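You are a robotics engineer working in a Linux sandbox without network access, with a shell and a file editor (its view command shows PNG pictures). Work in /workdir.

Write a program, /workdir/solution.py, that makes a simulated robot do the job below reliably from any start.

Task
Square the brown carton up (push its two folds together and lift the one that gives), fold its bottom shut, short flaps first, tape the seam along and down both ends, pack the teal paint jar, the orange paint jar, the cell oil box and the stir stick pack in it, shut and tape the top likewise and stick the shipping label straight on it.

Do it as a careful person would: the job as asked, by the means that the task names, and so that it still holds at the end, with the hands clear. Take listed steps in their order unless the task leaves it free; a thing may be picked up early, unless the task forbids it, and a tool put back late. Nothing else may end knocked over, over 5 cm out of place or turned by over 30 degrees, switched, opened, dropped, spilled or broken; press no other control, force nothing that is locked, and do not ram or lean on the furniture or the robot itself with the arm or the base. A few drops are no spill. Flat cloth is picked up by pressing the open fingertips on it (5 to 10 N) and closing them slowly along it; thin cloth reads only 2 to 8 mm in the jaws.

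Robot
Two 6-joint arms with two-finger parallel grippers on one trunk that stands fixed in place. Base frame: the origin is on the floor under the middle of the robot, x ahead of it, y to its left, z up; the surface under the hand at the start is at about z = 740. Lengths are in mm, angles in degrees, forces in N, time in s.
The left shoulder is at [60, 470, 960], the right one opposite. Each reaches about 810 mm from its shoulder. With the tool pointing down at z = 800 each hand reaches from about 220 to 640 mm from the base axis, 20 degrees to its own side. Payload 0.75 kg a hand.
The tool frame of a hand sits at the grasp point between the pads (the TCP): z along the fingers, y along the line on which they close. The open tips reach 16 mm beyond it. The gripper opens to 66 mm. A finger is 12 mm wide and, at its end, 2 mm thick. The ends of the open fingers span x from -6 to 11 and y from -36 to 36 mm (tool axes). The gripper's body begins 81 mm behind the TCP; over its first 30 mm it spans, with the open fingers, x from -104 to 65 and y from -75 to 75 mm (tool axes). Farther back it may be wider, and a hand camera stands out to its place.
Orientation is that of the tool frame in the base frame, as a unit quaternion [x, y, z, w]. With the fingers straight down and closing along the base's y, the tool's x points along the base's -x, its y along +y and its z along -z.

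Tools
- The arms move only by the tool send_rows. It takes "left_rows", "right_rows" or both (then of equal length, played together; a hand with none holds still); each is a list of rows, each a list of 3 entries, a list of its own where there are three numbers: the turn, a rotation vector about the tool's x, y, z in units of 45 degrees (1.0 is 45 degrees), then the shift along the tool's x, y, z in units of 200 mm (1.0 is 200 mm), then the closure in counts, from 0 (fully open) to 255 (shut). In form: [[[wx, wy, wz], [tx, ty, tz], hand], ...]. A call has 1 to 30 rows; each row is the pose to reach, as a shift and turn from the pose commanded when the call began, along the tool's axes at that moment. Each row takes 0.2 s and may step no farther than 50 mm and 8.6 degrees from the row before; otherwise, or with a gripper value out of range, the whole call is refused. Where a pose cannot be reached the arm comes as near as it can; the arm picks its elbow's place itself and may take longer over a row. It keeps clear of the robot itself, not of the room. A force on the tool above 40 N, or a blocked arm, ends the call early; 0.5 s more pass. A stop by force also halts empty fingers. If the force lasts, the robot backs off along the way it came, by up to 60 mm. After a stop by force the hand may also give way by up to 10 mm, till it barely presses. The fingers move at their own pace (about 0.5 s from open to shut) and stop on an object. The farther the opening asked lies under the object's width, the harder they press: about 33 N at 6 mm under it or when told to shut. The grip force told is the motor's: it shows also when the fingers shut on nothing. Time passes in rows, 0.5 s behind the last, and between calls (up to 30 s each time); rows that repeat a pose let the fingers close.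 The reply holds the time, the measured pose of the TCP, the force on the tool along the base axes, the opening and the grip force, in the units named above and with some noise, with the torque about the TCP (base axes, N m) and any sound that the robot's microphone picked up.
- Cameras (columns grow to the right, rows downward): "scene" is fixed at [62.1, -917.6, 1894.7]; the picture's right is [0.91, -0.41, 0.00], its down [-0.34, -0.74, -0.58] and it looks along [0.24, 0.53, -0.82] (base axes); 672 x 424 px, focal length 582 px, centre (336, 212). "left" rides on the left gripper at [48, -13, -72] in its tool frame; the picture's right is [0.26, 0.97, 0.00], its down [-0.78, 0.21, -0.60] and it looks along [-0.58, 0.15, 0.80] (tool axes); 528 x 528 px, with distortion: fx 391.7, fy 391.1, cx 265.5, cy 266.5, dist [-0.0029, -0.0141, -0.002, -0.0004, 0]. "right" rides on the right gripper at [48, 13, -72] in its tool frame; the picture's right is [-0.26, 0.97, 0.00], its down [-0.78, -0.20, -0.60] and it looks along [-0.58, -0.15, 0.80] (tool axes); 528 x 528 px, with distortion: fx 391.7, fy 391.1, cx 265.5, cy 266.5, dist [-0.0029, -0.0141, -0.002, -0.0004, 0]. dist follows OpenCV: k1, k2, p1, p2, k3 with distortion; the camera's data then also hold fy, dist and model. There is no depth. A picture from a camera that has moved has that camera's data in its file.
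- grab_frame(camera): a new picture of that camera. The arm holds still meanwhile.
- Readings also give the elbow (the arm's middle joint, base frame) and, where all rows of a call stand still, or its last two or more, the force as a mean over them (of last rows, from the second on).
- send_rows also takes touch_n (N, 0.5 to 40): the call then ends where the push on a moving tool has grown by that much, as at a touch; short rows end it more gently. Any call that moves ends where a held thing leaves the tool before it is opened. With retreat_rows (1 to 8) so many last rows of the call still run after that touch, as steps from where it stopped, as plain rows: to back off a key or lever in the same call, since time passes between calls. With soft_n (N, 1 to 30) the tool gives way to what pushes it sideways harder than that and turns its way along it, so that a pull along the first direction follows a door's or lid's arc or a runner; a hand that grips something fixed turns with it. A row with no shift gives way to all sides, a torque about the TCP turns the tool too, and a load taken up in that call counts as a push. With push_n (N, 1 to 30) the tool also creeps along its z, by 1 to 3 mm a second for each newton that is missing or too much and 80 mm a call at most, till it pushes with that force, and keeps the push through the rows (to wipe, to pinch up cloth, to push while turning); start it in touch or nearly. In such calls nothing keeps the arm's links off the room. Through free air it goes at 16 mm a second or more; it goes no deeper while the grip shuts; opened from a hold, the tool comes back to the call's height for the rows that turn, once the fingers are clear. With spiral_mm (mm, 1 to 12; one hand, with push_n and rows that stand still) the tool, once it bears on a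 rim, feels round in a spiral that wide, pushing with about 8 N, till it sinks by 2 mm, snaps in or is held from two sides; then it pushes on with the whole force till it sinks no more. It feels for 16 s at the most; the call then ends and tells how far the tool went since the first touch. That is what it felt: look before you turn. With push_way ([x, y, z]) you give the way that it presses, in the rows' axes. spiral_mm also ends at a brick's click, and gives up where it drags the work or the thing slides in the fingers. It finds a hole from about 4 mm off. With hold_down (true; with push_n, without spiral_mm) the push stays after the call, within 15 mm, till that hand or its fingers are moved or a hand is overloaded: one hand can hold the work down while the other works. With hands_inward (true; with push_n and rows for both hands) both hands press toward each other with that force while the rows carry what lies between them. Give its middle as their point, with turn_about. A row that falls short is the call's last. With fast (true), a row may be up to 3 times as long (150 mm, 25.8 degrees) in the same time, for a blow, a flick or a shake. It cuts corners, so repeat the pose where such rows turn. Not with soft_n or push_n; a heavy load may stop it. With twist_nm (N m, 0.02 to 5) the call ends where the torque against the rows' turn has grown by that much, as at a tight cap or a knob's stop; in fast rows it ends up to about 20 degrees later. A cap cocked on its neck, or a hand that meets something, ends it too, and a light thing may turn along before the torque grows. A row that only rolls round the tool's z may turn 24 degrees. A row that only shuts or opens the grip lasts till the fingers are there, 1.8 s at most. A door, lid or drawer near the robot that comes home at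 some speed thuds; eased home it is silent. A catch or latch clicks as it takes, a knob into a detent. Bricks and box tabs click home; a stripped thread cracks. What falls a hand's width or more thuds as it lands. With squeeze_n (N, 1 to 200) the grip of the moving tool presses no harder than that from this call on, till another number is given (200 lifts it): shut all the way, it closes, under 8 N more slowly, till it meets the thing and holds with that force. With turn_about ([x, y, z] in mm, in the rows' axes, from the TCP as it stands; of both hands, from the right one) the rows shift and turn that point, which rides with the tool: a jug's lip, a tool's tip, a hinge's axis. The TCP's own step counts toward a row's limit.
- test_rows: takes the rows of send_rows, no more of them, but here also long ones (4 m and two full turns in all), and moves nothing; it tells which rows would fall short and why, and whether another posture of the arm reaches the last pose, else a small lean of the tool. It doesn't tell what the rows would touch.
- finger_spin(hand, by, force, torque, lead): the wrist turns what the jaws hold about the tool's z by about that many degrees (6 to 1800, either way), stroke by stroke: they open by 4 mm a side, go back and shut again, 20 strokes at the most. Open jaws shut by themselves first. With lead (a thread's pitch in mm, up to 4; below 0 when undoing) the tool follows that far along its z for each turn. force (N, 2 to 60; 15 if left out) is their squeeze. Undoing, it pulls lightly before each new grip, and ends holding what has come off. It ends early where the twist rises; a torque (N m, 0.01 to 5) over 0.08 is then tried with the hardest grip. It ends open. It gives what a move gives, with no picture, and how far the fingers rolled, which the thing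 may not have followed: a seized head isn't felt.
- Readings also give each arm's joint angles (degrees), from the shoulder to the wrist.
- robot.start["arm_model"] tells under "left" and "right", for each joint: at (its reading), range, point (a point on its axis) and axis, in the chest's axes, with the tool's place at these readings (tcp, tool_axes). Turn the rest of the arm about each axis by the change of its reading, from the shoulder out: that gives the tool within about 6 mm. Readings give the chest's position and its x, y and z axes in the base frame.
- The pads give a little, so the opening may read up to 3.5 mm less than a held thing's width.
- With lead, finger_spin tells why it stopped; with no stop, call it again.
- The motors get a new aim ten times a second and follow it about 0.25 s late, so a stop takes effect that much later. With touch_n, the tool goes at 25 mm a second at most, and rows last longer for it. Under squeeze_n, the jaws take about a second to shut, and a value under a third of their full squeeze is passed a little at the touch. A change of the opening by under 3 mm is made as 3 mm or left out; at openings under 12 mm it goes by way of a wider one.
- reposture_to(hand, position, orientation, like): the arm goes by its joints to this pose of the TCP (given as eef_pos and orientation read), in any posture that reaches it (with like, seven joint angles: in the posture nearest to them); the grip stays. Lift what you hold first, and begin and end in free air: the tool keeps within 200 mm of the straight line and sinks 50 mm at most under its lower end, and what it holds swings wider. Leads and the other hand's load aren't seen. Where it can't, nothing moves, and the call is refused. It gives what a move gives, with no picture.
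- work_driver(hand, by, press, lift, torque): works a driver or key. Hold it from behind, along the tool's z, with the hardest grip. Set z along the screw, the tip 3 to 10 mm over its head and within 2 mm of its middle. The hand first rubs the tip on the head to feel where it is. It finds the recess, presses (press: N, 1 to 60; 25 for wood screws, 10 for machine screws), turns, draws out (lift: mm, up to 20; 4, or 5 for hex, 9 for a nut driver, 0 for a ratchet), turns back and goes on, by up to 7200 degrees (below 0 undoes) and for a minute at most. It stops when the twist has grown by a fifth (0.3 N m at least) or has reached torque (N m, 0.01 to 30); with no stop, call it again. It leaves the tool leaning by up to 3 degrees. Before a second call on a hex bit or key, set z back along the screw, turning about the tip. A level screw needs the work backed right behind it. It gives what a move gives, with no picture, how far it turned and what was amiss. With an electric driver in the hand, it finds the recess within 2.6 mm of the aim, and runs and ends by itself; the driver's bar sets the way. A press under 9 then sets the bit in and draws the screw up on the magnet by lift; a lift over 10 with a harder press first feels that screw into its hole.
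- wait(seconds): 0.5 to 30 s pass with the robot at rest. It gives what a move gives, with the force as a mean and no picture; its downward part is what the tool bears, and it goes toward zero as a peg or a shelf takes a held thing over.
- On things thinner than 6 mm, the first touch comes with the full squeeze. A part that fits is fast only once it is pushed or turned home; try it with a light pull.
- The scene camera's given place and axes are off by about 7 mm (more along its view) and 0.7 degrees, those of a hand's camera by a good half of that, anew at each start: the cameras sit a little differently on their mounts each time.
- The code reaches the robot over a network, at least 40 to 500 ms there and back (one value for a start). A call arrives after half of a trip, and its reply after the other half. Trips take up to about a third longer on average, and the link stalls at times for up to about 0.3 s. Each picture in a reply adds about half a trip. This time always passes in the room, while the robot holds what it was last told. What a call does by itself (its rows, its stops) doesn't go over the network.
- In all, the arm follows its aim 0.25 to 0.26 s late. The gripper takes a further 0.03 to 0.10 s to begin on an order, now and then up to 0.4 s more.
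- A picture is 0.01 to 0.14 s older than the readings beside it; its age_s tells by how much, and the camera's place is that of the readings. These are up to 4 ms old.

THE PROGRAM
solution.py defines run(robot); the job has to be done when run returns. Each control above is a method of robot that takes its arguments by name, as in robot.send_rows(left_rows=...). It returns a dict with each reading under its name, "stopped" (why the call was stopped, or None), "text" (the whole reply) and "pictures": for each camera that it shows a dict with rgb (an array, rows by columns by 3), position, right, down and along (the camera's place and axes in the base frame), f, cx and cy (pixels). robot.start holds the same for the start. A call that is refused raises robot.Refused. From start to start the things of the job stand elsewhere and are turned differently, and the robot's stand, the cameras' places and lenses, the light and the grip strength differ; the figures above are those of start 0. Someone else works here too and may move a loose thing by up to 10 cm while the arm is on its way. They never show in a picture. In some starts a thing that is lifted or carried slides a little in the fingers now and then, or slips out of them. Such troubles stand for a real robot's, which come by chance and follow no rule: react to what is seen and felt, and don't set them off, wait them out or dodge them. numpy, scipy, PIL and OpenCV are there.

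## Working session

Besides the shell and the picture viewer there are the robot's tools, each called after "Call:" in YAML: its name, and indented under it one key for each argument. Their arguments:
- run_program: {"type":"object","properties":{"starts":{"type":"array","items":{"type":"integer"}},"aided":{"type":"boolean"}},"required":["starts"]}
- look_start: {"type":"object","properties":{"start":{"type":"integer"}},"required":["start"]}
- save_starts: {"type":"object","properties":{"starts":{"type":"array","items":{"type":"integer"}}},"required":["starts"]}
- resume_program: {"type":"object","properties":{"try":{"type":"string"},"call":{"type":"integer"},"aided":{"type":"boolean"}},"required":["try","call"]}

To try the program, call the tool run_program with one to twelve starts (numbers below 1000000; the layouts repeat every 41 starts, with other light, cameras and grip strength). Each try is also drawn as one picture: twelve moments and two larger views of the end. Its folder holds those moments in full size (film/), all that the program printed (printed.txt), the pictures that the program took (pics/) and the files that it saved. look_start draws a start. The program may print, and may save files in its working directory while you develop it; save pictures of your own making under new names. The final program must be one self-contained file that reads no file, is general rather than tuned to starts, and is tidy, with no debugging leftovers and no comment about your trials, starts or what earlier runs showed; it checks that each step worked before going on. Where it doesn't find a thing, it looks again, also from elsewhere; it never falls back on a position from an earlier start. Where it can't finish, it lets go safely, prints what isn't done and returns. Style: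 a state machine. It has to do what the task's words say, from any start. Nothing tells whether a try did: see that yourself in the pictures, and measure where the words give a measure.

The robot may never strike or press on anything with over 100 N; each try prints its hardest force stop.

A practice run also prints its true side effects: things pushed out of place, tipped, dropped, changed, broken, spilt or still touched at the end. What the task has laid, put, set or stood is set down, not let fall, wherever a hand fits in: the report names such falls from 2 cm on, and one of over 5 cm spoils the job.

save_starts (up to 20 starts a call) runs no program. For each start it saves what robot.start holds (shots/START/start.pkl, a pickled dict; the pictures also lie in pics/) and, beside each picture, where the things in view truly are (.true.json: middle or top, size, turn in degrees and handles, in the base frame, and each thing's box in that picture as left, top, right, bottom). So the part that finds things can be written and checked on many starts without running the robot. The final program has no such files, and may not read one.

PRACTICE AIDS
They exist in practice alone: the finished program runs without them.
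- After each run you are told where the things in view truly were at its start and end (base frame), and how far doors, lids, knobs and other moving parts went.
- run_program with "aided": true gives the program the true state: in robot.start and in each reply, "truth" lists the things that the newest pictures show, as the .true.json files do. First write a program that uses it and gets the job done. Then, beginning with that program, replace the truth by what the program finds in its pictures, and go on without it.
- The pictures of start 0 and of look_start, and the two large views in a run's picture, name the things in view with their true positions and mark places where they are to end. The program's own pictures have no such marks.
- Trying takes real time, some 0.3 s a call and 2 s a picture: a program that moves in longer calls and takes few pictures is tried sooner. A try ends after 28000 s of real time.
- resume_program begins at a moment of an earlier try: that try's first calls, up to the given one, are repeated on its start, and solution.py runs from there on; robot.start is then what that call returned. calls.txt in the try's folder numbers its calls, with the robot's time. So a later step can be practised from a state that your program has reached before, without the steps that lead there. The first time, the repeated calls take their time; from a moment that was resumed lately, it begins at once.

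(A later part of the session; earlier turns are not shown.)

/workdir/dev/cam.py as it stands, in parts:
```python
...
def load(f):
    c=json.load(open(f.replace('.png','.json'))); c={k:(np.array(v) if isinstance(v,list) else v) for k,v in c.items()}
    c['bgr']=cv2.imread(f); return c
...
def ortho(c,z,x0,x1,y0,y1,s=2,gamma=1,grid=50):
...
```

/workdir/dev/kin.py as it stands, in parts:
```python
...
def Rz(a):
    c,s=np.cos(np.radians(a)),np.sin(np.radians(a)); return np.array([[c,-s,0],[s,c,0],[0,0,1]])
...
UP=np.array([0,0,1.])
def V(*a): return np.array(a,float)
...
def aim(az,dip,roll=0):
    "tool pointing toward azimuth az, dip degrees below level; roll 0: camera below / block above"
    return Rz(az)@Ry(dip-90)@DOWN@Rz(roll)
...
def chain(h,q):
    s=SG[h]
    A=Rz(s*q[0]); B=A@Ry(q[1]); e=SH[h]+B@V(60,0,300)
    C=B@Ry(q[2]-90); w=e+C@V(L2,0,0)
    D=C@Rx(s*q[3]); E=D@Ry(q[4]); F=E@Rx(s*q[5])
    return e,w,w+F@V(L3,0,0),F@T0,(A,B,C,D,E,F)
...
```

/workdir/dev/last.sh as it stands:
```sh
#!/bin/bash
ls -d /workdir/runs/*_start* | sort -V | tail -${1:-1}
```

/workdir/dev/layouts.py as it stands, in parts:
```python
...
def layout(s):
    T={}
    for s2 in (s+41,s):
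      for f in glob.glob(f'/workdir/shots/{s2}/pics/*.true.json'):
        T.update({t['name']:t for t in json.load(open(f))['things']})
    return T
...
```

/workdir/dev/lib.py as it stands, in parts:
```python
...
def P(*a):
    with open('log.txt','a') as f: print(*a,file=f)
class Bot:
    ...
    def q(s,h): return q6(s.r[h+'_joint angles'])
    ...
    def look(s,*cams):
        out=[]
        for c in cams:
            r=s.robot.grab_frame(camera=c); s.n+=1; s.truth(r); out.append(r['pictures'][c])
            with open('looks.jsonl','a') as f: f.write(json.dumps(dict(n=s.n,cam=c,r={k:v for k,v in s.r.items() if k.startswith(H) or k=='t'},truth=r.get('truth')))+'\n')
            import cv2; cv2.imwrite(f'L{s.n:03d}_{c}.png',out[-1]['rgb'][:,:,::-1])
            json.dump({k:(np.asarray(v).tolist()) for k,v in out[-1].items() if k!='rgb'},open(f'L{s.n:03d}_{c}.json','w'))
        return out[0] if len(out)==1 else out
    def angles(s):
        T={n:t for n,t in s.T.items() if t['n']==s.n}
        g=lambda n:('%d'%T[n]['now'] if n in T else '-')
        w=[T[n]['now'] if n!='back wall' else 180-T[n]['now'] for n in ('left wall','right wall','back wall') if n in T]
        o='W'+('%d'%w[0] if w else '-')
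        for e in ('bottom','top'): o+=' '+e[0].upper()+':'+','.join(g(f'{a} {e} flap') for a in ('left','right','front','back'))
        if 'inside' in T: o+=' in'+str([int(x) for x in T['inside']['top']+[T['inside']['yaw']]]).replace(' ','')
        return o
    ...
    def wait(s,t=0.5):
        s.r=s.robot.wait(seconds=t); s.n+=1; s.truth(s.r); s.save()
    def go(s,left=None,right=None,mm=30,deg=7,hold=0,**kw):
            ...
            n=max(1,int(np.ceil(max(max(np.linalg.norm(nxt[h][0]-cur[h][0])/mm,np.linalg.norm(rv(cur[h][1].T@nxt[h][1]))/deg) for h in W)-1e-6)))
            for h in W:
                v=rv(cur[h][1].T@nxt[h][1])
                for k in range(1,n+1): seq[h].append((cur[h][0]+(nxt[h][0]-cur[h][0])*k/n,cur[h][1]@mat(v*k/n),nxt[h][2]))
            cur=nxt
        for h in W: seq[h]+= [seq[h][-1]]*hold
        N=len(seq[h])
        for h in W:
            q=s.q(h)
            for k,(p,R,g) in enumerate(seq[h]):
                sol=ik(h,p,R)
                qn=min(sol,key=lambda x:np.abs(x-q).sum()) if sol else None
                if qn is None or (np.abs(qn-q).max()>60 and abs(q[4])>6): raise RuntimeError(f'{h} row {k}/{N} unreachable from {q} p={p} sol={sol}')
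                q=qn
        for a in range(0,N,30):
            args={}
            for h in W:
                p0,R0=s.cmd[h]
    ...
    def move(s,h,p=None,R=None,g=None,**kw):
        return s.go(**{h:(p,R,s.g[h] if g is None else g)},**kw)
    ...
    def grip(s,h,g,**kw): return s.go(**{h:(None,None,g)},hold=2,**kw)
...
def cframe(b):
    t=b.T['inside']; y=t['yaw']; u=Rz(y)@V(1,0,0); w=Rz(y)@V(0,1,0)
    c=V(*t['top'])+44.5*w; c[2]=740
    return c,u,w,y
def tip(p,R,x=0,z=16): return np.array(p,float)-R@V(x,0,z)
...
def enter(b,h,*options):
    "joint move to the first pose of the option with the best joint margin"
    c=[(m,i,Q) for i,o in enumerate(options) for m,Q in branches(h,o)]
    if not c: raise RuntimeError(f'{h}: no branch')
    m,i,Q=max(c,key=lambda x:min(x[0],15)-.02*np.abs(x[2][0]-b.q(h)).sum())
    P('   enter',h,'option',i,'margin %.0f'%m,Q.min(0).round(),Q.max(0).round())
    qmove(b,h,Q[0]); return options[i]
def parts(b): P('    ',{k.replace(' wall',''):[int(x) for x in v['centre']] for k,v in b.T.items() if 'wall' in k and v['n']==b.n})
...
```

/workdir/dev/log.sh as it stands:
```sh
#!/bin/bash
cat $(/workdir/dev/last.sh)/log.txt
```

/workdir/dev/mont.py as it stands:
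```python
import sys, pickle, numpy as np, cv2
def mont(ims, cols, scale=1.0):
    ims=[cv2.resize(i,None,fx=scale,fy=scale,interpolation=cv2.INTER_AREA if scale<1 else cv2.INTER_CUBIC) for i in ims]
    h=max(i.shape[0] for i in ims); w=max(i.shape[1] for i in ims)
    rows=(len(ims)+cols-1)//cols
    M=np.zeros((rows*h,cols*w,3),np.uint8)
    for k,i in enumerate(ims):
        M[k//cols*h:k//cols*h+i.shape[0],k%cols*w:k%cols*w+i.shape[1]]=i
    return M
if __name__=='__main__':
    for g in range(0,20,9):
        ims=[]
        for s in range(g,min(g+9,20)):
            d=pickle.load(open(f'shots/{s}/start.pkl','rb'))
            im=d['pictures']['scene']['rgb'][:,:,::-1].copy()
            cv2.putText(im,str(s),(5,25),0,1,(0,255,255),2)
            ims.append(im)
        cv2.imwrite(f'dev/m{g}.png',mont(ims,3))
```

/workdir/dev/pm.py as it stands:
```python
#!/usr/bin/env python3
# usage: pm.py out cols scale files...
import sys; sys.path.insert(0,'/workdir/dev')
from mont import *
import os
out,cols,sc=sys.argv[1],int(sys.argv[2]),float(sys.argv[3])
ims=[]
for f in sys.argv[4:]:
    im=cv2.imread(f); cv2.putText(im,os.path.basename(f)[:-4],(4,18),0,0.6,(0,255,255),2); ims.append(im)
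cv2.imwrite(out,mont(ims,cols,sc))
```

Call:
resume_program:
  try: "025_start7"
  call: 38
  aided: true

```text
start 7: the program ran to its end; ended at 95 s after 12 calls; force stops 1, the hardest at 51 N; side effects: none; picture: runs/028_start7/film.png
truly, at the start (base frame, mm): brown carton middle [393.0, -88.0, 742.0], turned -87.0 degrees; teal paint jar middle [440.0, 258.0, 769.0], turned -91.0 degrees; brown carton inside top [349.0, -90.0, 818.0], turned -87.0 degrees; orange paint jar middle [438.0, 158.0, 769.0], turned -91.0 degrees; cell oil box middle [341.0, 275.0, 766.0], turned -91.0 degrees; stir stick pack middle [339.0, 172.0, 761.0], turned -91.0 degrees; shipping label middle [576.0, 122.0, 815.0], turned -91.0 degrees; order board middle [384.0, 209.0, 744.0], turned -91.0 degrees; brown carton left bottom flap middle [307.0, -62.0, 748.0], turned to 0.0 degrees (shut 90.0, open 0.0); brown carton front bottom flap middle [305.0, -92.0, 742.0], turned to 0.0 degrees (shut 90.0, open 0.0); brown carton left wall middle [392.0, -58.0, 748.0], turned to 2.0 degrees (shut 90.0, open 0.0); brown carton back bottom flap middle [312.0, -242.0, 751.0], turned to 0.0 degrees (shut 90.0, open 0.0); brown carton back wall middle [401.0, -238.0, 751.0], turned to 178.0 degrees (shut 90.0, open 0.0); brown carton left top flap middle [477.0, -53.0, 748.0], turned to 0.0 degrees (shut 90.0, open 0.0); brown carton front top flap middle [482.0, -83.0, 742.0], turned to 0.0 degrees (shut 90.0, open 0.0); brown carton right bottom flap middle [318.0, -272.0, 744.0], turned to -0.0 degrees (shut 90.0, open 0.0)
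truly, at the end (base frame, mm): brown carton middle [401.0, -80.0, 742.0], turned -90.0 degrees; teal paint jar middle [440.0, 258.0, 769.0], turned -91.0 degrees; brown carton inside top [357.0, -80.0, 818.0], turned -90.0 degrees; orange paint jar middle [439.0, 158.0, 769.0], turned -91.0 degrees; cell oil box middle [341.0, 275.0, 766.0], turned -91.0 degrees; stir stick pack middle [339.0, 172.0, 761.0], turned -91.0 degrees; shipping label middle [576.0, 122.0, 815.0], turned -91.0 degrees; brown carton back wall middle [402.0, -181.0, 856.0], turned to 132.5 degrees (shut 90.0, open 0.0); brown carton back top flap middle [491.0, -181.0, 856.0], turned to 0.0 degrees (shut 90.0, open 0.0); brown carton left wall middle [401.0, -24.0, 800.0], turned to 47.5 degrees (shut 90.0, open 0.0); brown carton left top flap middle [486.0, -24.0, 800.0], turned to 0.0 degrees (shut 90.0, open 0.0); brown carton back bottom flap middle [313.0, -182.0, 856.0], turned to 0.4 degrees (shut 90.0, open 0.0); brown carton right wall middle [402.0, -237.0, 798.0], turned to 47.5 degrees (shut 90.0, open 0.0); brown carton right top flap middle [487.0, -237.0, 798.0], turned to -0.0 degrees (shut 90.0, open 0.0); brown carton front top flap middle [490.0, -80.0, 742.0], turned to 0.1 degrees (shut 90.0, open 0.0); brown carton left bottom flap middle [316.0, -25.0, 800.0], turned to 0.0 degrees (shut 90.0, open 0.0)
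truly, parts that move: brown carton left bottom flap turns from 90 (shut) to 0 (open) degrees: 0 at the start, 0 to 0 on the way, 0 at the end; brown carton front bottom flap turns from 90 (shut) to 0 (open) degrees: 0 at the start, 0 to 0.4 on the way, 0.4 at the end; brown carton left wall turns from 90 (shut) to 0 (open) degrees: 2 at the start, 2 to 49.6 on the way, 47.5 at the end; brown carton back bottom flap turns from 90 (shut) to 0 (open) degrees: 0 at the start, 0 to 0.4 on the way, 0.4 at the end; brown carton back wall turns from 90 (shut) to 0 (open) degrees: 178 at the start, 130.4 to 178 on the way, 132.5 at the end; brown carton left top flap turns from 90 (shut) to 0 (open) degrees: 0 at the start, 0 to 0 on the way, 0 at the end; brown carton front top flap turns from 90 (shut) to 0 (open) degrees: 0 at the start, 0 to 0.1 on the way, 0.1 at the end; brown carton right bottom flap turns from 90 (shut) to 0 (open) degrees: -0 at the start, -0 to -0 on the way, -0 at the end
```

```bash
cd /workdir; rm -f /tmp/m.png; dev/log.sh ; R=$(dev/last.sh); python3 dev/pm.py /tmp/m.png 2 0.75 $R/L*scene.png
```

```text
resumed from /workdir/runs/025_start7/states.pkl 38 dist 0.7
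#39 r p[ 403 -179 1072] e[ 3  0 -9] F[ 1 -1 -4] g0 W49 B:0,-,-,0 T:0,0,-,0 in[355,-81,818,-90] 
   enter right option 1 margin 33 [  42.   -6.   60. -105.   54.  -48.] [ 86.  37. 133.   0.  85.  75.]
   qmove right [ 41.  19.  61.  -0. 101.  41.] [ 86.  -6. 124. -59.  72.  22.] low 1010
#40 r p[ 244 -178 1009] e[ 1  0 -1] F[0 8 0] g0 W49 B:0,0,0,0 T:0,-,-,- in[355,-81,818,-90] 
#41 r p[ 287 -167  878] e[0 0 0] F[ 5  5 -4] g0 W47 B:0,0,0,0 T:-,0,-,0 in[357,-80,818,-90] stopped in row 18 (right hand): the force on the tool passed its limit
#43 r p[ 287 -167  878] e[0 0 0] F[ 5  5 -3] g0 W47 B:0,0,0,0 T:-,0,-,0 in[357,-80,818,-90] 
#44 r p[ 352 -118  912] e[-7  3 -3] F[-2 -6  3] g0 W47 B:0,0,0,0 T:0,-,-,0 in[357,-80,818,-90] 
     {'left': [401, -24, 800], 'back': [402, -181, 856], 'right': [402, -237, 798]}
#46 r p[ 440 -116  936] e[-9  5 -4] F[-11  -9  -2] g0 W47 B:0,-,-,0 T:0,0,0,0 in[357,-80,818,-90] 
     {'left': [401, -24, 800], 'back': [402, -181, 856], 'right': [402, -237, 798]}
#49 r p[ 442 -114  916] e[-8  7  0] F[1 2 3] g0 W47 B:0,-,-,0 T:0,0,0,0 in[357,-80,818,-90] 
     {'left': [401, -24, 800], 'back': [402, -181, 856], 'right': [402, -237, 798]}
```

View /tmp/m.png

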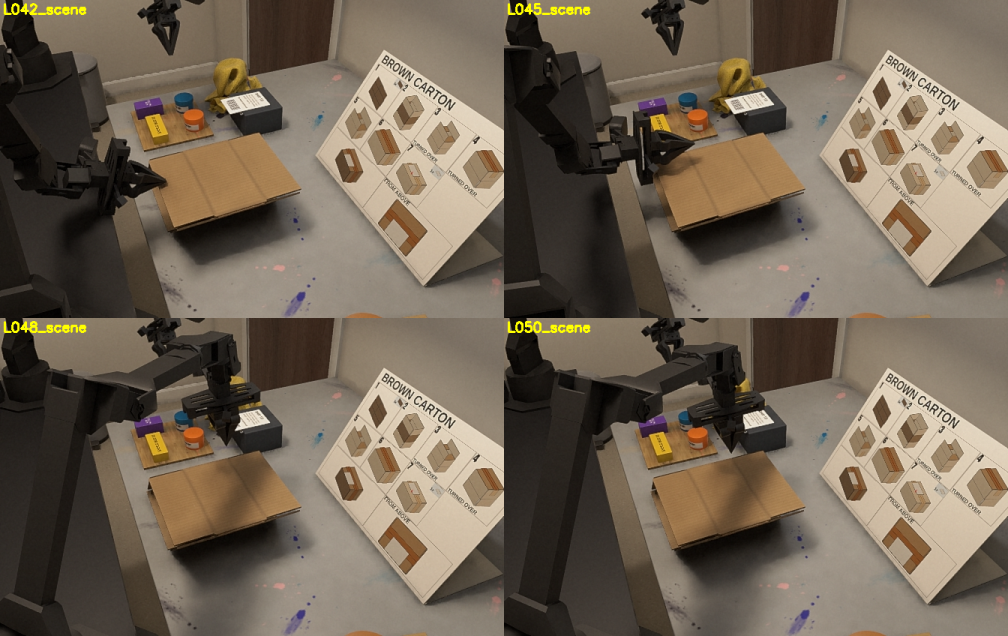

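```bash
cd /workdir; python3 - <<'E'
import sys; sys.path.insert(0,'dev')
from cam import *; from layouts import layout; from mont import mont
rows=[]
for s in range(41):
    T=layout(s); g=lambda n,k='centre':[int(x) for x in T[n][k][:2]] if n in T else None
    rows.append((g('cell oil box') and g('order board') or [0,0],s,g('rumpled yellow t-shirt'),g('label feeder'),g('brown carton inside','top')))
for r in sorted(rows,key=lambda r:r[0][1]): print(r[1],r[0],r[2],r[3],end=' | ')
ims=[ortho(load(f'shots/{s}/pics/000_scene.png'),740,100,950,-900,520,.55,.8,100) for s in (0,31,27,7)]
cv2.imwrite('/tmp/m.png',mont(ims,2,1))
E
```

```text
34 [387, -85] None None | 31 [357, -82] None None | 38 [423, -13] None None | 20 [0, 0] None None | 27 [0, 0] None [578, -123] | 28 [0, 0] None None | 35 [0, 0] None [560, 5] | 37 [0, 0] None None | 12 [343, 8] None None | 17 [385, 10] None None | 9 [375, 15] None None | 0 [382, 33] None [583, -10] | 25 [374, 54] None [588, 7] | 24 [373, 63] None None | 30 [450, 63] None None | 13 [400, 66] None [627, 93] | 2 [370, 68] [607, 183] None | 3 [440, 71] None None | 19 [363, 76] None None | 5 [385, 77] [607, 133] [589, -65] | 4 [408, 80] None None | 14 [376, 83] None None | 26 [369, 84] None None | 1 [377, 92] None [603, 39] | 33 [364, 95] None [604, -39] | 18 [433, 96] None [619, 87] | 40 [381, 102] None None | 16 [419, 113] None None | 32 [387, 114] [607, 333] [606, 114] | 23 [382, 121] None [580, 3] | 11 [365, 123] None None | 29 [415, 127] None None | 15 [377, 132] [607, 333] [595, 114] | 8 [374, 134] None None | 21 [352, 156] None None | 10 [380, 166] [607, 333] [571, 87] | 39 [368, 170] None None | 22 [373, 173] [607, 233] [600, 12] | 6 [369, 174] None [571, 139] | 7 [384, 209] None None | 36 [366, 213] None [605, 139] | 
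```

View /tmp/m.png

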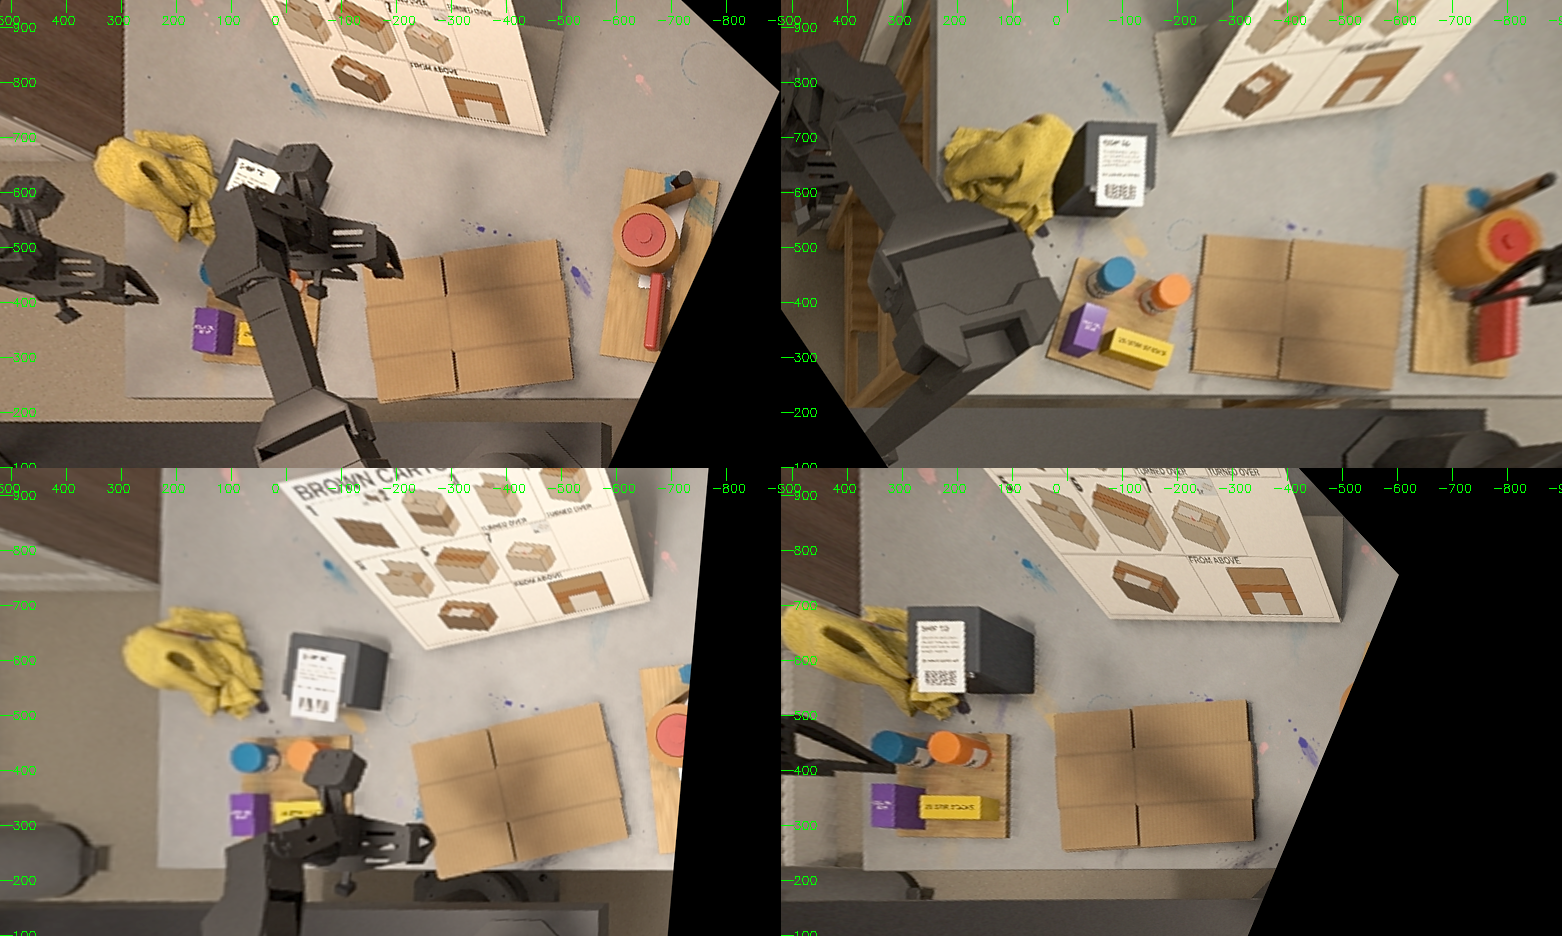

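```bash
cd /workdir
python3 - <<'E'
s=open('/workdir/dev/lib.py').read()
s=s.replace("""                q=qn
""","""                q=qn
                c=clear(h,q)
                if c[0]<worst[0]: worst=(*c,k,p.round())
            if worst[0]<8: P('!LOW',h,s.n+1,worst)
""").replace("""            q=s.q(h)
            for k,(p,R,g)""","""            q=s.q(h); worst=(1e9,)
            for k,(p,R,g)""")
s+='''
def corners(x,y,z): return [(a,b,c) for a in x for b in y for c in z]
BODY=np.array(corners((-22,22),(-75,0,75),(-111,-81))+corners((-104,),(-25,25),(-130,-81))+corners((65,),(-28,28),(-111,-81))+corners((-32,32),(-42,42),(-140,-180,-220)),float)
def clear(h,q):
    e,w,p,R,_=chain(h,q)
    pts=np.vstack([p+BODY@R.T,[e+(w-e)*t-UP*32 for t in (0,.5,.75,1)]])
    dx,dz=pts[:,0]-197,pts[:,2]-835
    plat=np.where((dx>0)&(dz>0),np.hypot(dx,dz),np.maximum(dx,dz))
    tab=pts[:,2]-740
    return min((round(plat.min()),'platform'),(round(tab.min()),'table'))
'''
open('/workdir/dev/lib.py','w').write(s)
s=open('/workdir/dev/dry.py').read()
open('/workdir/dev/dry.py','w').write(s)
E
cat > solution.py <<'E'
import sys; sys.path.insert(0,'/workdir/dev')
from lib import *
def run(robot):
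    b=Bot(robot)
    c,u,w,y=cframe(b)
    m=V(*b.T['back wall']['centre'])
    b.move('right',b.cmd['right'][0]+V(0,-100,120),g=0)
    y2=-68; w2=Rz(y2+90)@V(1,0,0); m2=V(435,-270,m[2])
    def plan(roll):
        e=m-w*127; A=aim(y+90,42,roll); A2=aim(y2+90,42,roll); e2=m2-w2*127
        return [(e-w*20+UP*150,A),(e-w*20+UP*30,A),(e+w*14+UP*8,A),(e+w*14+UP*20,A),(e2+w2*14+UP*20,A2),(e2+w2*14+UP*10,A2),(e2-w2*25+UP*30,A2)]
    S=enter(b,'right',plan(-90))
    b.go(right=S[1:3],mm=12); b.grip('right',255); b.look('scene')
    b.go(right=S[3:6],mm=12,deg=3); b.grip('right',0); b.go(right=S[6],mm=12)
    b.look('scene')
    c,u,w,y=cframe(b)
    m=V(*b.T['back wall']['centre'])
    if m[0]<420: m,w,y=m2,w2,y2
    A=lambda d: aim(y+90,d,-90); B=lambda d: aim(0,d,-90); X=V(1,0,0)
    e=m-w*127; k=V(380,-150,740)
    S=[(e-w*25+UP*22,A(32)),(e+w*25+UP*0,A(18)),(e+w*76+UP*2,A(5)),
       (e+w*76+UP*60+V(0,50,0),A(5)),(k+UP*230-X*10,B(20)),(k+UP*255+X*10,B(42)),(k+UP*245+X*40,B(65)),(k+UP*200+X*60,B(90)),(k+UP*176+X*60,B(90))]
    b.go(right=S[0:3],mm=12,deg=4)
    b.grip('right',255); b.look('scene')
    b.go(right=S[3],mm=12); parts(b)
    b.go(right=S[4:8],mm=15,deg=4); b.wait(2); b.look('scene'); parts(b)
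    b.go(right=S[8],mm=12); b.look('scene'); parts(b)
E
dev/dry.py 025_start7 38
```

```text
DRY OK
   enter right option 0 margin 14 [  38.  -21.  121. -146.   17.   13.] [ 81.  12. 164. -52.  68.  68.]
   qmove right [ 41.  19.  61.  -0. 101.  41.] [ 81.  -7. 121. -52.  68.  13.] low 1010
!LOW right 48 (4, 'platform', 12, array([ 388., -289.,  862.]))
!LOW right 49 (4, 'platform', 0, array([ 388., -289.,  862.]))
```

```bash
cd /workdir; sed -i 's/A(5)/A(9)/g' solution.py; dev/dry.py 025_start7 38
```

```text
DRY OK
   enter right option 0 margin 14 [  38.  -21.  121. -146.   17.   13.] [ 81.  12. 164. -52.  68.  68.]
   qmove right [ 41.  19.  61.  -0. 101.  41.] [ 81.  -7. 121. -52.  68.  13.] low 1010
!LOW right 48 (5, 'platform', 6, array([ 331., -312.,  864.]))
```

Call:
resume_program:
  try: "025_start7"
  call: 38
  aided: true

```text
start 7: the program crashed; ended at 89 s after 9 calls; force stops 0; side effects: none; picture: runs/029_start7/film.png
truly, at the start (base frame, mm): brown carton middle [393.0, -88.0, 742.0], turned -87.0 degrees; teal paint jar middle [440.0, 258.0, 769.0], turned -91.0 degrees; brown carton inside top [349.0, -90.0, 818.0], turned -87.0 degrees; orange paint jar middle [438.0, 158.0, 769.0], turned -91.0 degrees; cell oil box middle [341.0, 275.0, 766.0], turned -91.0 degrees; stir stick pack middle [339.0, 172.0, 761.0], turned -91.0 degrees; shipping label middle [576.0, 122.0, 815.0], turned -91.0 degrees; order board middle [384.0, 209.0, 744.0], turned -91.0 degrees; brown carton left bottom flap middle [307.0, -62.0, 748.0], turned to 0.0 degrees (shut 90.0, open 0.0); brown carton front bottom flap middle [305.0, -92.0, 742.0], turned to 0.0 degrees (shut 90.0, open 0.0); brown carton left wall middle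 [392.0, -58.0, 748.0], turned to 2.0 degrees (shut 90.0, open 0.0); brown carton back bottom flap middle [312.0, -242.0, 751.0], turned to 0.0 degrees (shut 90.0, open 0.0); brown carton back wall middle [401.0, -238.0, 751.0], turned to 178.0 degrees (shut 90.0, open 0.0); brown carton left top flap middle [477.0, -53.0, 748.0], turned to 0.0 degrees (shut 90.0, open 0.0); brown carton front top flap middle [482.0, -83.0, 742.0], turned to 0.0 degrees (shut 90.0, open 0.0); brown carton right bottom flap middle [318.0, -272.0, 744.0], turned to -0.0 degrees (shut 90.0, open 0.0)
truly, at the end (base frame, mm): brown carton middle [368.0, -153.0, 742.0], turned -60.0 degrees; teal paint jar middle [440.0, 258.0, 769.0], turned -91.0 degrees; brown carton inside top [329.0, -175.0, 818.0], turned -60.0 degrees; orange paint jar middle [439.0, 158.0, 769.0], turned -91.0 degrees; cell oil box middle [341.0, 275.0, 766.0], turned -91.0 degrees; stir stick pack middle [339.0, 172.0, 761.0], turned -91.0 degrees; shipping label middle [576.0, 122.0, 815.0], turned -91.0 degrees; brown carton back bottom flap middle [349.0, -300.0, 838.0], turned to -0.8 degrees (shut 90.0, open 0.0); brown carton right bottom flap middle [376.0, -339.0, 788.0], turned to -0.0 degrees (shut 90.0, open 0.0); brown carton back wall middle [426.0, -256.0, 838.0], turned to 142.0 degrees (shut 90.0, open 0.0); brown carton front bottom flap middle [291.0, -197.0, 742.0], turned to 0.4 degrees (shut 90.0, open 0.0); brown carton left bottom flap middle [271.0, -154.0, 791.0], turned to 0.0 degrees (shut 90.0, open 0.0); brown carton right wall middle [450.0, -297.0, 788.0], turned to 38.0 degrees (shut 90.0, open 0.0); brown carton left wall middle [345.0, -112.0, 791.0], turned to 38.0 degrees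 (shut 90.0, open 0.0); brown carton back top flap middle [504.0, -212.0, 838.0], turned to -0.1 degrees (shut 90.0, open 0.0); order board middle [384.0, 209.0, 744.0], turned -91.0 degrees
truly, parts that move: brown carton left bottom flap turns from 90 (shut) to 0 (open) degrees: 0 at the start, 0 to 0 on the way, 0 at the end; brown carton front bottom flap turns from 90 (shut) to 0 (open) degrees: 0 at the start, 0 to 0.4 on the way, 0.4 at the end; brown carton left wall turns from 90 (shut) to 0 (open) degrees: 2 at the start, 2 to 49.6 on the way, 38 at the end; brown carton back bottom flap turns from 90 (shut) to 0 (open) degrees: 0 at the start, -9.8 to 0 on the way, -0.8 at the end; brown carton back wall turns from 90 (shut) to 0 (open) degrees: 178 at the start, 130.4 to 178 on the way, 142 at the end; brown carton left top flap turns from 90 (shut) to 0 (open) degrees: 0 at the start, 0 to 0 on the way, 0 at the end; brown carton front top flap turns from 90 (shut) to 0 (open) degrees: 0 at the start, 0 to 0.1 on the way, 0.1 at the end; brown carton right bottom flap turns from 90 (shut) to 0 (open) degrees: -0 at the start, -0 to -0 on the way, -0 at the end
Traceback (most recent call last):
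  File "solution.py", line 23, in run
    b.go(right=S[0:3],mm=12,deg=4)
    ~~~~^^^^^^^^^^^^^^^^^^^^^^^^^^
  File "/workdir/dev/lib.py", line 81, in go
    if qn is None or (np.abs(qn-q).max()>60 and abs(q[4])>6): raise RuntimeError(f'{h} row {k}/{N} unreachable from {q} p={p} sol={sol}')
                                                              ^^^^^^^^^^^^^^^^^^^^^^^^^^^^^^^^^^^^^^^^^^^^^^^^^^^^^^^^^^^^^^^^^^^^^^^^^^^
RuntimeError: right row 3/14 unreachable from [  34.7   -8.6  170.4 -171.    37.4   86.7] p=[ 294.4 -332.   860. ] sol=[array([ 31.3,  -1.6, 171.8,   1.5, -48.2, -90.3])]
```

```bash
cd /workdir; rm -f /tmp/m.png; dev/log.sh ; R=$(dev/last.sh); python3 dev/pm.py /tmp/m.png 3 0.7 $R/L*scene.png
```

```text
resumed from /workdir/runs/025_start7/states.pkl 38 dist 0.7
#39 r p[ 403 -179 1073] e[ 3  0 -9] F[ 1 -1 -4] g66 W49 B:0,-,-,0 T:0,0,-,0 in[355,-81,818,-90] 
   enter right option 0 margin 14 [  38.  -21.  121. -146.   17.   13.] [ 81.  12. 164. -52.  68.  68.]
   qmove right [ 41.  19.  61.  -0. 101.  41.] [ 81.  -7. 121. -52.  68.  13.] low 1010
#40 r p[ 255 -178 1009] e[ 2  1 -1] F[1 8 0] g66 W49 B:0,0,-,0 T:0,-,-,0 in[355,-81,818,-90] 
#41 r p[ 286 -177  872] e[-2  1  4] F[-1  0  2] g66 W49 B:0,0,0,0 T:-,0,-,0 in[355,-81,818,-90] 
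#42 r p[ 287 -178  871] e[0 0 3] F[ 0 -3  2] g8 W35 B:0,0,0,-9 T:-,0,-,0 in[356,-58,829,-90] 
#44 r p[ 332 -308  875] e[2 4 5] F[1 0 3] g4 W11 B:0,0,0,-9 T:-,0,-,0 in[350,-144,869,-68] 
#45 r p[ 331 -309  873] e[1 3 3] F[1 0 1] g66 W38 B:0,0,0,0 T:-,0,-,0 in[329,-175,818,-60] 
#46 r p[ 297 -325  893] e[3 2 3] F[ 3  5 -1] g66 W38 B:0,0,0,0 T:-,-,-,0 in[329,-175,818,-60] 
```

View /tmp/m.png

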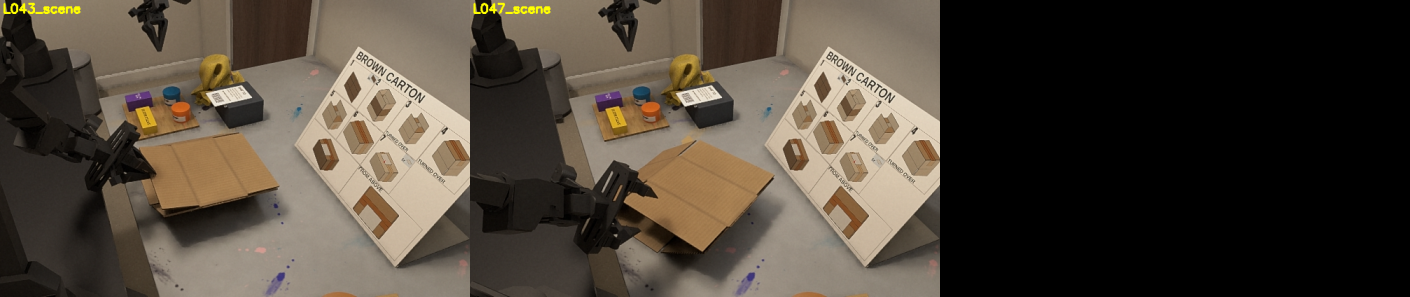

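```bash
cd /workdir
cat > solution.py <<'E'
import sys; sys.path.insert(0,'/workdir/dev')
from lib import *
def run(robot):
    b=Bot(robot)
    c,u,w,y=cframe(b)
    m=V(*b.T['back wall']['centre'])
    b.move('right',b.cmd['right'][0]+V(0,-100,120),g=0)
    A=lambda d: aim(y+90,d,-90); B=lambda d: aim(0,d,-90); X=V(1,0,0)
    e=m-w*127; k=V(380,-140,740)
    S=[(e-w*20+UP*150,A(35)),(e-w*20+UP*35,A(35)),(e+w*30+UP*8,A(32)),(e+w*30+UP*130,A(32)),
       (k+UP*285-X*40,B(45)),(k+UP*295+X*10,B(70)),(k+UP*255+X*60,B(98)),(k+UP*222+X*60,B(96))]
    enter(b,'right',S)
    b.go(right=S[1:3],mm=12); b.go(right=(S[2][0]+UP*25,None,255),mm=8,hold=1); b.look('scene')
    b.go(right=S[3],mm=15); parts(b)
    b.go(right=S[4:7],mm=15,deg=4); b.wait(2); b.look('scene'); parts(b)
    b.go(right=S[7],mm=12); b.look('scene','right'); parts(b)
E
dev/dry.py 025_start7 38
```

```text
DRY OK
   enter right option 0 margin 25 [ 39.  -6.  49. -83.  56. -51.] [ 84.  36. 132.   5. 101.  52.]
   qmove right [ 41.  19.  61.  -0. 101.  41.] [ 84.  -6. 124. -60.  70.  21.] low 1010
```

Call:
resume_program:
  try: "025_start7"
  call: 38
  aided: true

```text
start 7: the program ran to its end; ended at 94 s after 12 calls; force stops 0; side effects: kit box back bottom is still touched; picture: runs/030_start7/film.png
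truly, at the start (base frame, mm): brown carton middle [393.0, -88.0, 742.0], turned -87.0 degrees; teal paint jar middle [440.0, 258.0, 769.0], turned -91.0 degrees; brown carton inside top [349.0, -90.0, 818.0], turned -87.0 degrees; orange paint jar middle [438.0, 158.0, 769.0], turned -91.0 degrees; cell oil box middle [341.0, 275.0, 766.0], turned -91.0 degrees; stir stick pack middle [339.0, 172.0, 761.0], turned -91.0 degrees; shipping label middle [576.0, 122.0, 815.0], turned -91.0 degrees; order board middle [384.0, 209.0, 744.0], turned -91.0 degrees; brown carton left bottom flap middle [307.0, -62.0, 748.0], turned to 0.0 degrees (shut 90.0, open 0.0); brown carton front bottom flap middle [305.0, -92.0, 742.0], turned to 0.0 degrees (shut 90.0, open 0.0); brown carton left wall middle [392.0, -58.0, 748.0], turned to 2.0 degrees (shut 90.0, open 0.0); brown carton back bottom flap middle [312.0, -242.0, 751.0], turned to 0.0 degrees (shut 90.0, open 0.0); brown carton back wall middle [401.0, -238.0, 751.0], turned to 178.0 degrees (shut 90.0, open 0.0); brown carton left top flap middle [477.0, -53.0, 748.0], turned to 0.0 degrees (shut 90.0, open 0.0); brown carton front top flap middle [482.0, -83.0, 742.0], turned to 0.0 degrees (shut 90.0, open 0.0); brown carton right bottom flap middle [318.0, -272.0, 744.0], turned to -0.0 degrees (shut 90.0, open 0.0)
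truly, at the end (base frame, mm): brown carton middle [302.0, -64.0, 873.0], turned -89.0 degrees; teal paint jar middle [440.0, 258.0, 769.0], turned -91.0 degrees; brown carton inside top [381.0, -63.0, 914.0], turned -89.0 degrees; orange paint jar middle [439.0, 158.0, 769.0], turned -91.0 degrees; cell oil box middle [341.0, 275.0, 766.0], turned -91.0 degrees; stir stick pack middle [339.0, 172.0, 761.0], turned -91.0 degrees; shipping label middle [576.0, 122.0, 815.0], turned -91.0 degrees; brown carton back bottom flap middle [439.0, -141.0, 955.0], turned to -1.4 degrees (shut 90.0, open 0.0); brown carton right bottom flap middle [373.0, -209.0, 954.0], turned to -0.0 degrees (shut 90.0, open 0.0); brown carton back wall middle [434.0, -141.0, 866.0], turned to 122.0 degrees (shut 90.0, open 0.0); brown carton left bottom flap middle [371.0, 4.0, 954.0], turned to 0.0 degrees (shut 90.0, open 0.0); brown carton right wall middle [369.0, -209.0, 870.0], turned to 58.0 degrees (shut 90.0, open 0.0); brown carton front bottom flap middle [307.0, -64.0, 962.0], turned to 0.4 degrees (shut 90.0, open 0.0); brown carton left wall middle [367.0, 4.0, 870.0], turned to 58.0 degrees (shut 90.0, open 0.0); brown carton back top flap middle [429.0, -141.0, 778.0], turned to 0.4 degrees (shut 90.0, open 0.0); brown carton right top flap middle [365.0, -208.0, 785.0], turned to 1.3 degrees (shut 90.0, open 0.0)
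truly, parts that move: brown carton left bottom flap turns from 90 (shut) to 0 (open) degrees: 0 at the start, 0 to 0 on the way, 0 at the end; brown carton front bottom flap turns from 90 (shut) to 0 (open) degrees: 0 at the start, 0 to 0.4 on the way, 0.4 at the end; brown carton left wall turns from 90 (shut) to 0 (open) degrees: 2 at the start, 2 to 58 on the way, 58 at the end; brown carton back bottom flap turns from 90 (shut) to 0 (open) degrees: 0 at the start, -11.9 to 0 on the way, -1.4 at the end; brown carton back wall turns from 90 (shut) to 0 (open) degrees: 178 at the start, 122 to 178 on the way, 122 at the end; brown carton left top flap turns from 90 (shut) to 0 (open) degrees: 0 at the start, 0 to 0 on the way, 0 at the end; brown carton front top flap turns from 90 (shut) to 0 (open) degrees: 0 at the start, 0 to 0.1 on the way, 0.1 at the end; brown carton right bottom flap turns from 90 (shut) to 0 (open) degrees: -0 at the start, -0 to -0 on the way, -0 at the end
```

```bash
cd /workdir; rm -f /tmp/m.png; dev/log.sh ; R=$(dev/last.sh); python3 dev/pm.py /tmp/m.png 2 0.7 $R/L*.png
```

```text
resumed from /workdir/runs/025_start7/states.pkl 38 dist 0.7
#39 r p[ 403 -179 1073] e[ 3  0 -9] F[ 1 -1 -4] g66 W49 B:0,-,-,0 T:0,0,-,0 in[355,-81,818,-90] 
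   enter right option 0 margin 25 [ 39.  -6.  49. -83.  56. -51.] [ 84.  36. 132.   5. 101.  52.]
   qmove right [ 41.  19.  61.  -0. 101.  41.] [ 84.  -6. 124. -60.  70.  21.] low 1010
#40 r p[ 254 -178 1009] e[ 1  0 -1] F[0 8 0] g66 W49 B:0,0,-,0 T:0,-,-,0 in[355,-81,818,-90] 
#41 r p[ 302 -176  872] e[-1  2  4] F[0 0 2] g66 W49 B:0,0,0,0 T:-,0,-,0 in[355,-81,818,-90] 
#42 r p[ 303 -179  891] e[ 0 -1 -2] F[ 1 -1 -5] g3 W25 B:0,0,0,-11 T:-,1,-,0 in[357,-44,862,-90] 
#44 r p[ 303 -179  982] e[ 0 -1 -8] F[ 0  0 -6] g2 W57 B:0,0,0,-3 T:-,1,-,0 in[324,-99,894,-88] 
     {'left': [355, -33, 861], 'back': [392, -177, 921], 'right': [361, -246, 865]}
#45 r p[ 439 -141  995] e[-1 -1  0] F[-13 -10  -5] g2 W58 B:0,0,0,-4 T:-,1,-,0 in[374,-64,926,-89] 
     {'left': [360, 3, 882], 'back': [428, -142, 879], 'right': [363, -210, 880]}
#48 r p[ 443 -139  982] e[ 3  1 20] F[ 7  4 19] g2 W58 B:0,0,0,-1 T:-,1,-,0 in[381,-63,914,-89] 
     {'left': [367, 4, 870], 'back': [434, -141, 866], 'right': [369, -209, 870]}
```

View /tmp/m.png

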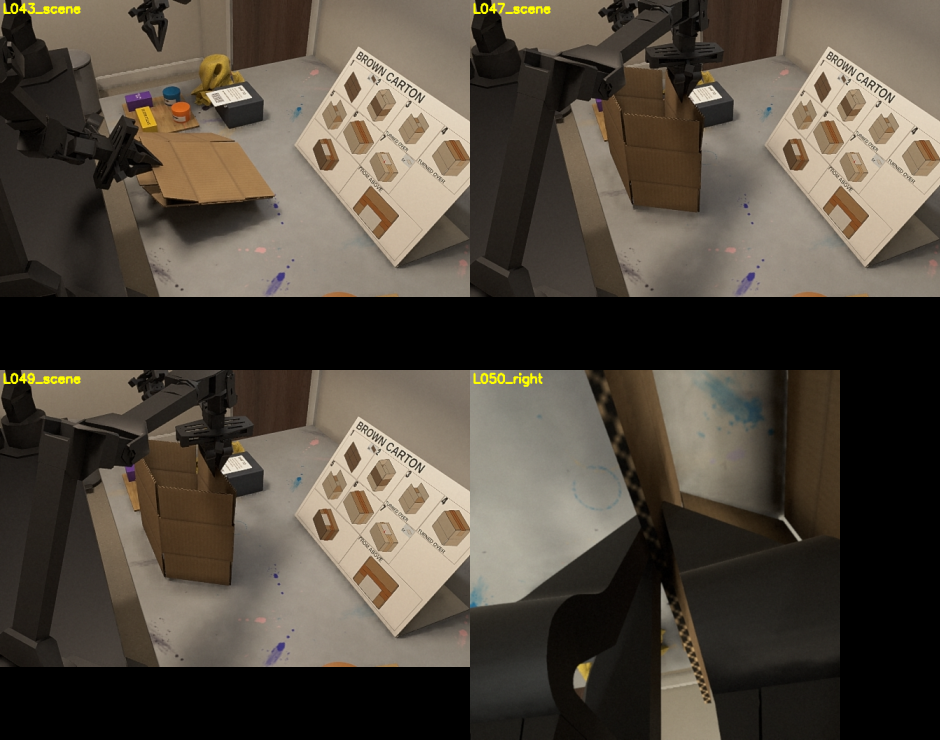

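```bash
cd /workdir
cat > solution.py <<'E'
import sys; sys.path.insert(0,'/workdir/dev')
from lib import *
def run(robot):
    b=Bot(robot); X=V(1,0,0); Y=V(0,1,0)
    D=V(428,-37,880)
    RL=aim(-75,30)
    def T(th,r=115):
        t=np.radians(th); return tip(D+r*(-np.sin(t)*X+np.cos(t)*Y)+4*(np.cos(t)*X+np.sin(t)*Y),RL),RL
    p,R=T(50)
    enter(b,'left',[(p+Y*30+UP*30,R),T(50),T(90),T(150)])
    b.go(left=T(50),mm=15); b.look('scene')
    for th in (90,110,125,140,155):
        b.go(left=[T(a) for a in np.arange(50,th+1,5)],mm=15); 
        b.go(left=[T(a) for a in np.arange(th,49,-10)],mm=25); b.wait(2); P('rest',th,b.angles())
    b.wait(30); P('rest',b.angles())
    b.look('scene')
E
dev/dry.py 030_start7 46
```

```text
DRY OK
   enter left option 0 margin 29 [ 43.  12.  81. -86. -30.  33.] [ 59.  41. 126. -44. -14.  78.]
   qmove left [36. 10. 92. 26. 59. 31.] [ 43.  12. 126. -65. -30.  44.] low 918
```

Call:
resume_program:
  try: "030_start7"
  call: 46
  aided: true

```text
start 7: the program ran to its end; ended at 174 s after 20 calls; force stops 0; side effects: kit box back bottom is still touched; picture: runs/031_start7/film.png
truly, at the start (base frame, mm): brown carton middle [393.0, -88.0, 742.0], turned -87.0 degrees; teal paint jar middle [440.0, 258.0, 769.0], turned -91.0 degrees; brown carton inside top [349.0, -90.0, 818.0], turned -87.0 degrees; orange paint jar middle [438.0, 158.0, 769.0], turned -91.0 degrees; cell oil box middle [341.0, 275.0, 766.0], turned -91.0 degrees; stir stick pack middle [339.0, 172.0, 761.0], turned -91.0 degrees; shipping label middle [576.0, 122.0, 815.0], turned -91.0 degrees; order board middle [384.0, 209.0, 744.0], turned -91.0 degrees; brown carton left bottom flap middle [307.0, -62.0, 748.0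], turned to 0.0 degrees (shut 90.0, open 0.0); brown carton front bottom flap middle [305.0, -92.0, 742.0], turned to 0.0 degrees (shut 90.0, open 0.0); brown carton left wall middle [392.0, -58.0, 748.0], turned to 2.0 degrees (shut 90.0, open 0.0); brown carton back bottom flap middle [312.0, -242.0, 751.0], turned to 0.0 degrees (shut 90.0, open 0.0); brown carton back wall middle [401.0, -238.0, 751.0], turned to 178.0 degrees (shut 90.0, open 0.0); brown carton left top flap middle [477.0, -53.0, 748.0], turned to 0.0 degrees (shut 90.0, open 0.0); brown carton front top flap middle [482.0, -83.0, 742.0], turned to 0.0 degrees (shut 90.0, open 0.0); brown carton right bottom flap middle [318.0, -272.0, 744.0], turned to -0.0 degrees (shut 90.0, open 0.0)
truly, at the end (base frame, mm): brown carton middle [278.0, -160.0, 881.0], turned -88.0 degrees; teal paint jar middle [440.0, 258.0, 769.0], turned -91.0 degrees; brown carton inside top [355.0, -150.0, 924.0], turned -88.0 degrees; orange paint jar middle [439.0, 158.0, 769.0], turned -91.0 degrees; stir stick pack middle [339.0, 172.0, 761.0], turned -91.0 degrees; shipping label middle [576.0, 122.0, 815.0], turned -91.0 degrees; brown carton back bottom flap middle [435.0, -147.0, 969.0], turned to -5.7 degrees (shut 90.0, open 0.0); brown carton left wall middle [351.0, -55.0, 864.0], turned to 86.9 degrees (shut 90.0, open 0.0); brown carton back wall middle [432.0, -161.0, 881.0], turned to 93.1 degrees (shut 90.0, open 0.0); brown carton left bottom flap middle [351.0, -42.0, 948.0], turned to 0.0 degrees (shut 90.0, open 0.0); brown carton right bottom flap middle [359.0, -253.0, 982.0], turned to -0.0 degrees (shut 90.0, open 0.0); brown carton left top flap middle [351.0, -68.0, 780.0], turned to -1.3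 degrees (shut 90.0, open 0.0); brown carton front bottom flap middle [278.0, -146.0, 969.0], turned to 0.4 degrees (shut 90.0, open 0.0); brown carton right wall middle [359.0, -266.0, 898.0], turned to 86.9 degrees (shut 90.0, open 0.0); brown carton back top flap middle [432.0, -175.0, 793.0], turned to 0.0 degrees (shut 90.0, open 0.0); order board middle [384.0, 209.0, 744.0], turned -91.0 degrees
truly, parts that move: brown carton left bottom flap turns from 90 (shut) to 0 (open) degrees: 0 at the start, 0 to 0 on the way, 0 at the end; brown carton front bottom flap turns from 90 (shut) to 0 (open) degrees: 0 at the start, 0 to 0.4 on the way, 0.4 at the end; brown carton left wall turns from 90 (shut) to 0 (open) degrees: 2 at the start, 2 to 135 on the way, 86.9 at the end; brown carton back bottom flap turns from 90 (shut) to 0 (open) degrees: 0 at the start, -11.9 to 0 on the way, -5.7 at the end; brown carton back wall turns from 90 (shut) to 0 (open) degrees: 178 at the start, 45 to 178 on the way, 93.1 at the end; brown carton left top flap turns from 90 (shut) to 0 (open) degrees: 0 at the start, -1.4 to 0 on the way, -1.3 at the end; brown carton front top flap turns from 90 (shut) to 0 (open) degrees: 0 at the start, 0 to 1.4 on the way, 1 at the end; brown carton right bottom flap turns from 90 (shut) to 0 (open) degrees: -0 at the start, -0 to -0 on the way, -0 at the end
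```

```bash
cd /workdir; rm -f /tmp/m.png; dev/log.sh | sed 's/ B:.*in/ in/'
```

```text
resumed from /workdir/runs/030_start7/states.pkl 46 dist 0.4
   enter left option 0 margin 29 [ 43.  12.  81. -86. -30.  33.] [ 59.  41. 126. -44. -14.  78.]
   qmove left [36. 10. 92. 26. 59. 31.] [ 43.  12. 126. -65. -30.  44.] low 918
#47 l p[344  84 924] e[6 1 5] F[ 1 -2  2] g0 W58 in[374,-64,926,-89] 
#48 l p[338  59 890] e[-1  6  2] F[-4  6  2] g0 W58 in[374,-64,926,-89] 
#50 l p[312 -13 888] e[2 7 0] F[-3  7  3] g0 W76 in[355,-110,926,-88] 
#51 l p[339  53 882] e[ 0  0 -6] F[ 5 -6 -5] g0 W63 in[367,-78,925,-88] 
rest 90 W63 in[367,-77,925,-89]
#53 l p[320 -54 887] e[ 5  5 -1] F[-4 10  3] g0 W100 in[360,-177,924,-87] 
#54 l p[340  54 883] e[ 1  1 -5] F[ 6 -7 -6] g0 W63 in[368,-79,924,-89] 
rest 110 W63 in[368,-79,924,-89]
#56 l p[329 -82 886] e[ 1  4 -2] F[-4 12  3] g0 W117 in[379,-222,922,-88] 
#57 l p[335  45 882] e[ 2  0 -6] F[ 5 -6 -6] g0 W69 in[363,-94,922,-89] 
rest 125 W69 in[363,-94,922,-89]
#59 l p[ 342 -107  887] e[-6  2 -1] F[-7 10  4] g0 W135 in[407,-257,924,-88] 
#60 l p[338  53 880] e[ 0 -1 -8] F[ 5 -6 -6] g0 W81 in[356,-126,921,-89] 
rest 140 W81 in[356,-126,921,-89]
#62 l p[ 356 -130  881] e[-16  -4  -7] F[-9 12  4] g0 W135 in[419,-273,935,-89] 
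#63 l p[335  45 881] e[ 2 -1 -7] F[ 5 -7 -6] g0 W88 B:0,0,0,-5 T:-1,-,-,0 
rest 155 W87 B:0,0,0,-5 T:-1,-,-,0
rest W86 B:0,0,0,-5 T:-1,-,-,0
```

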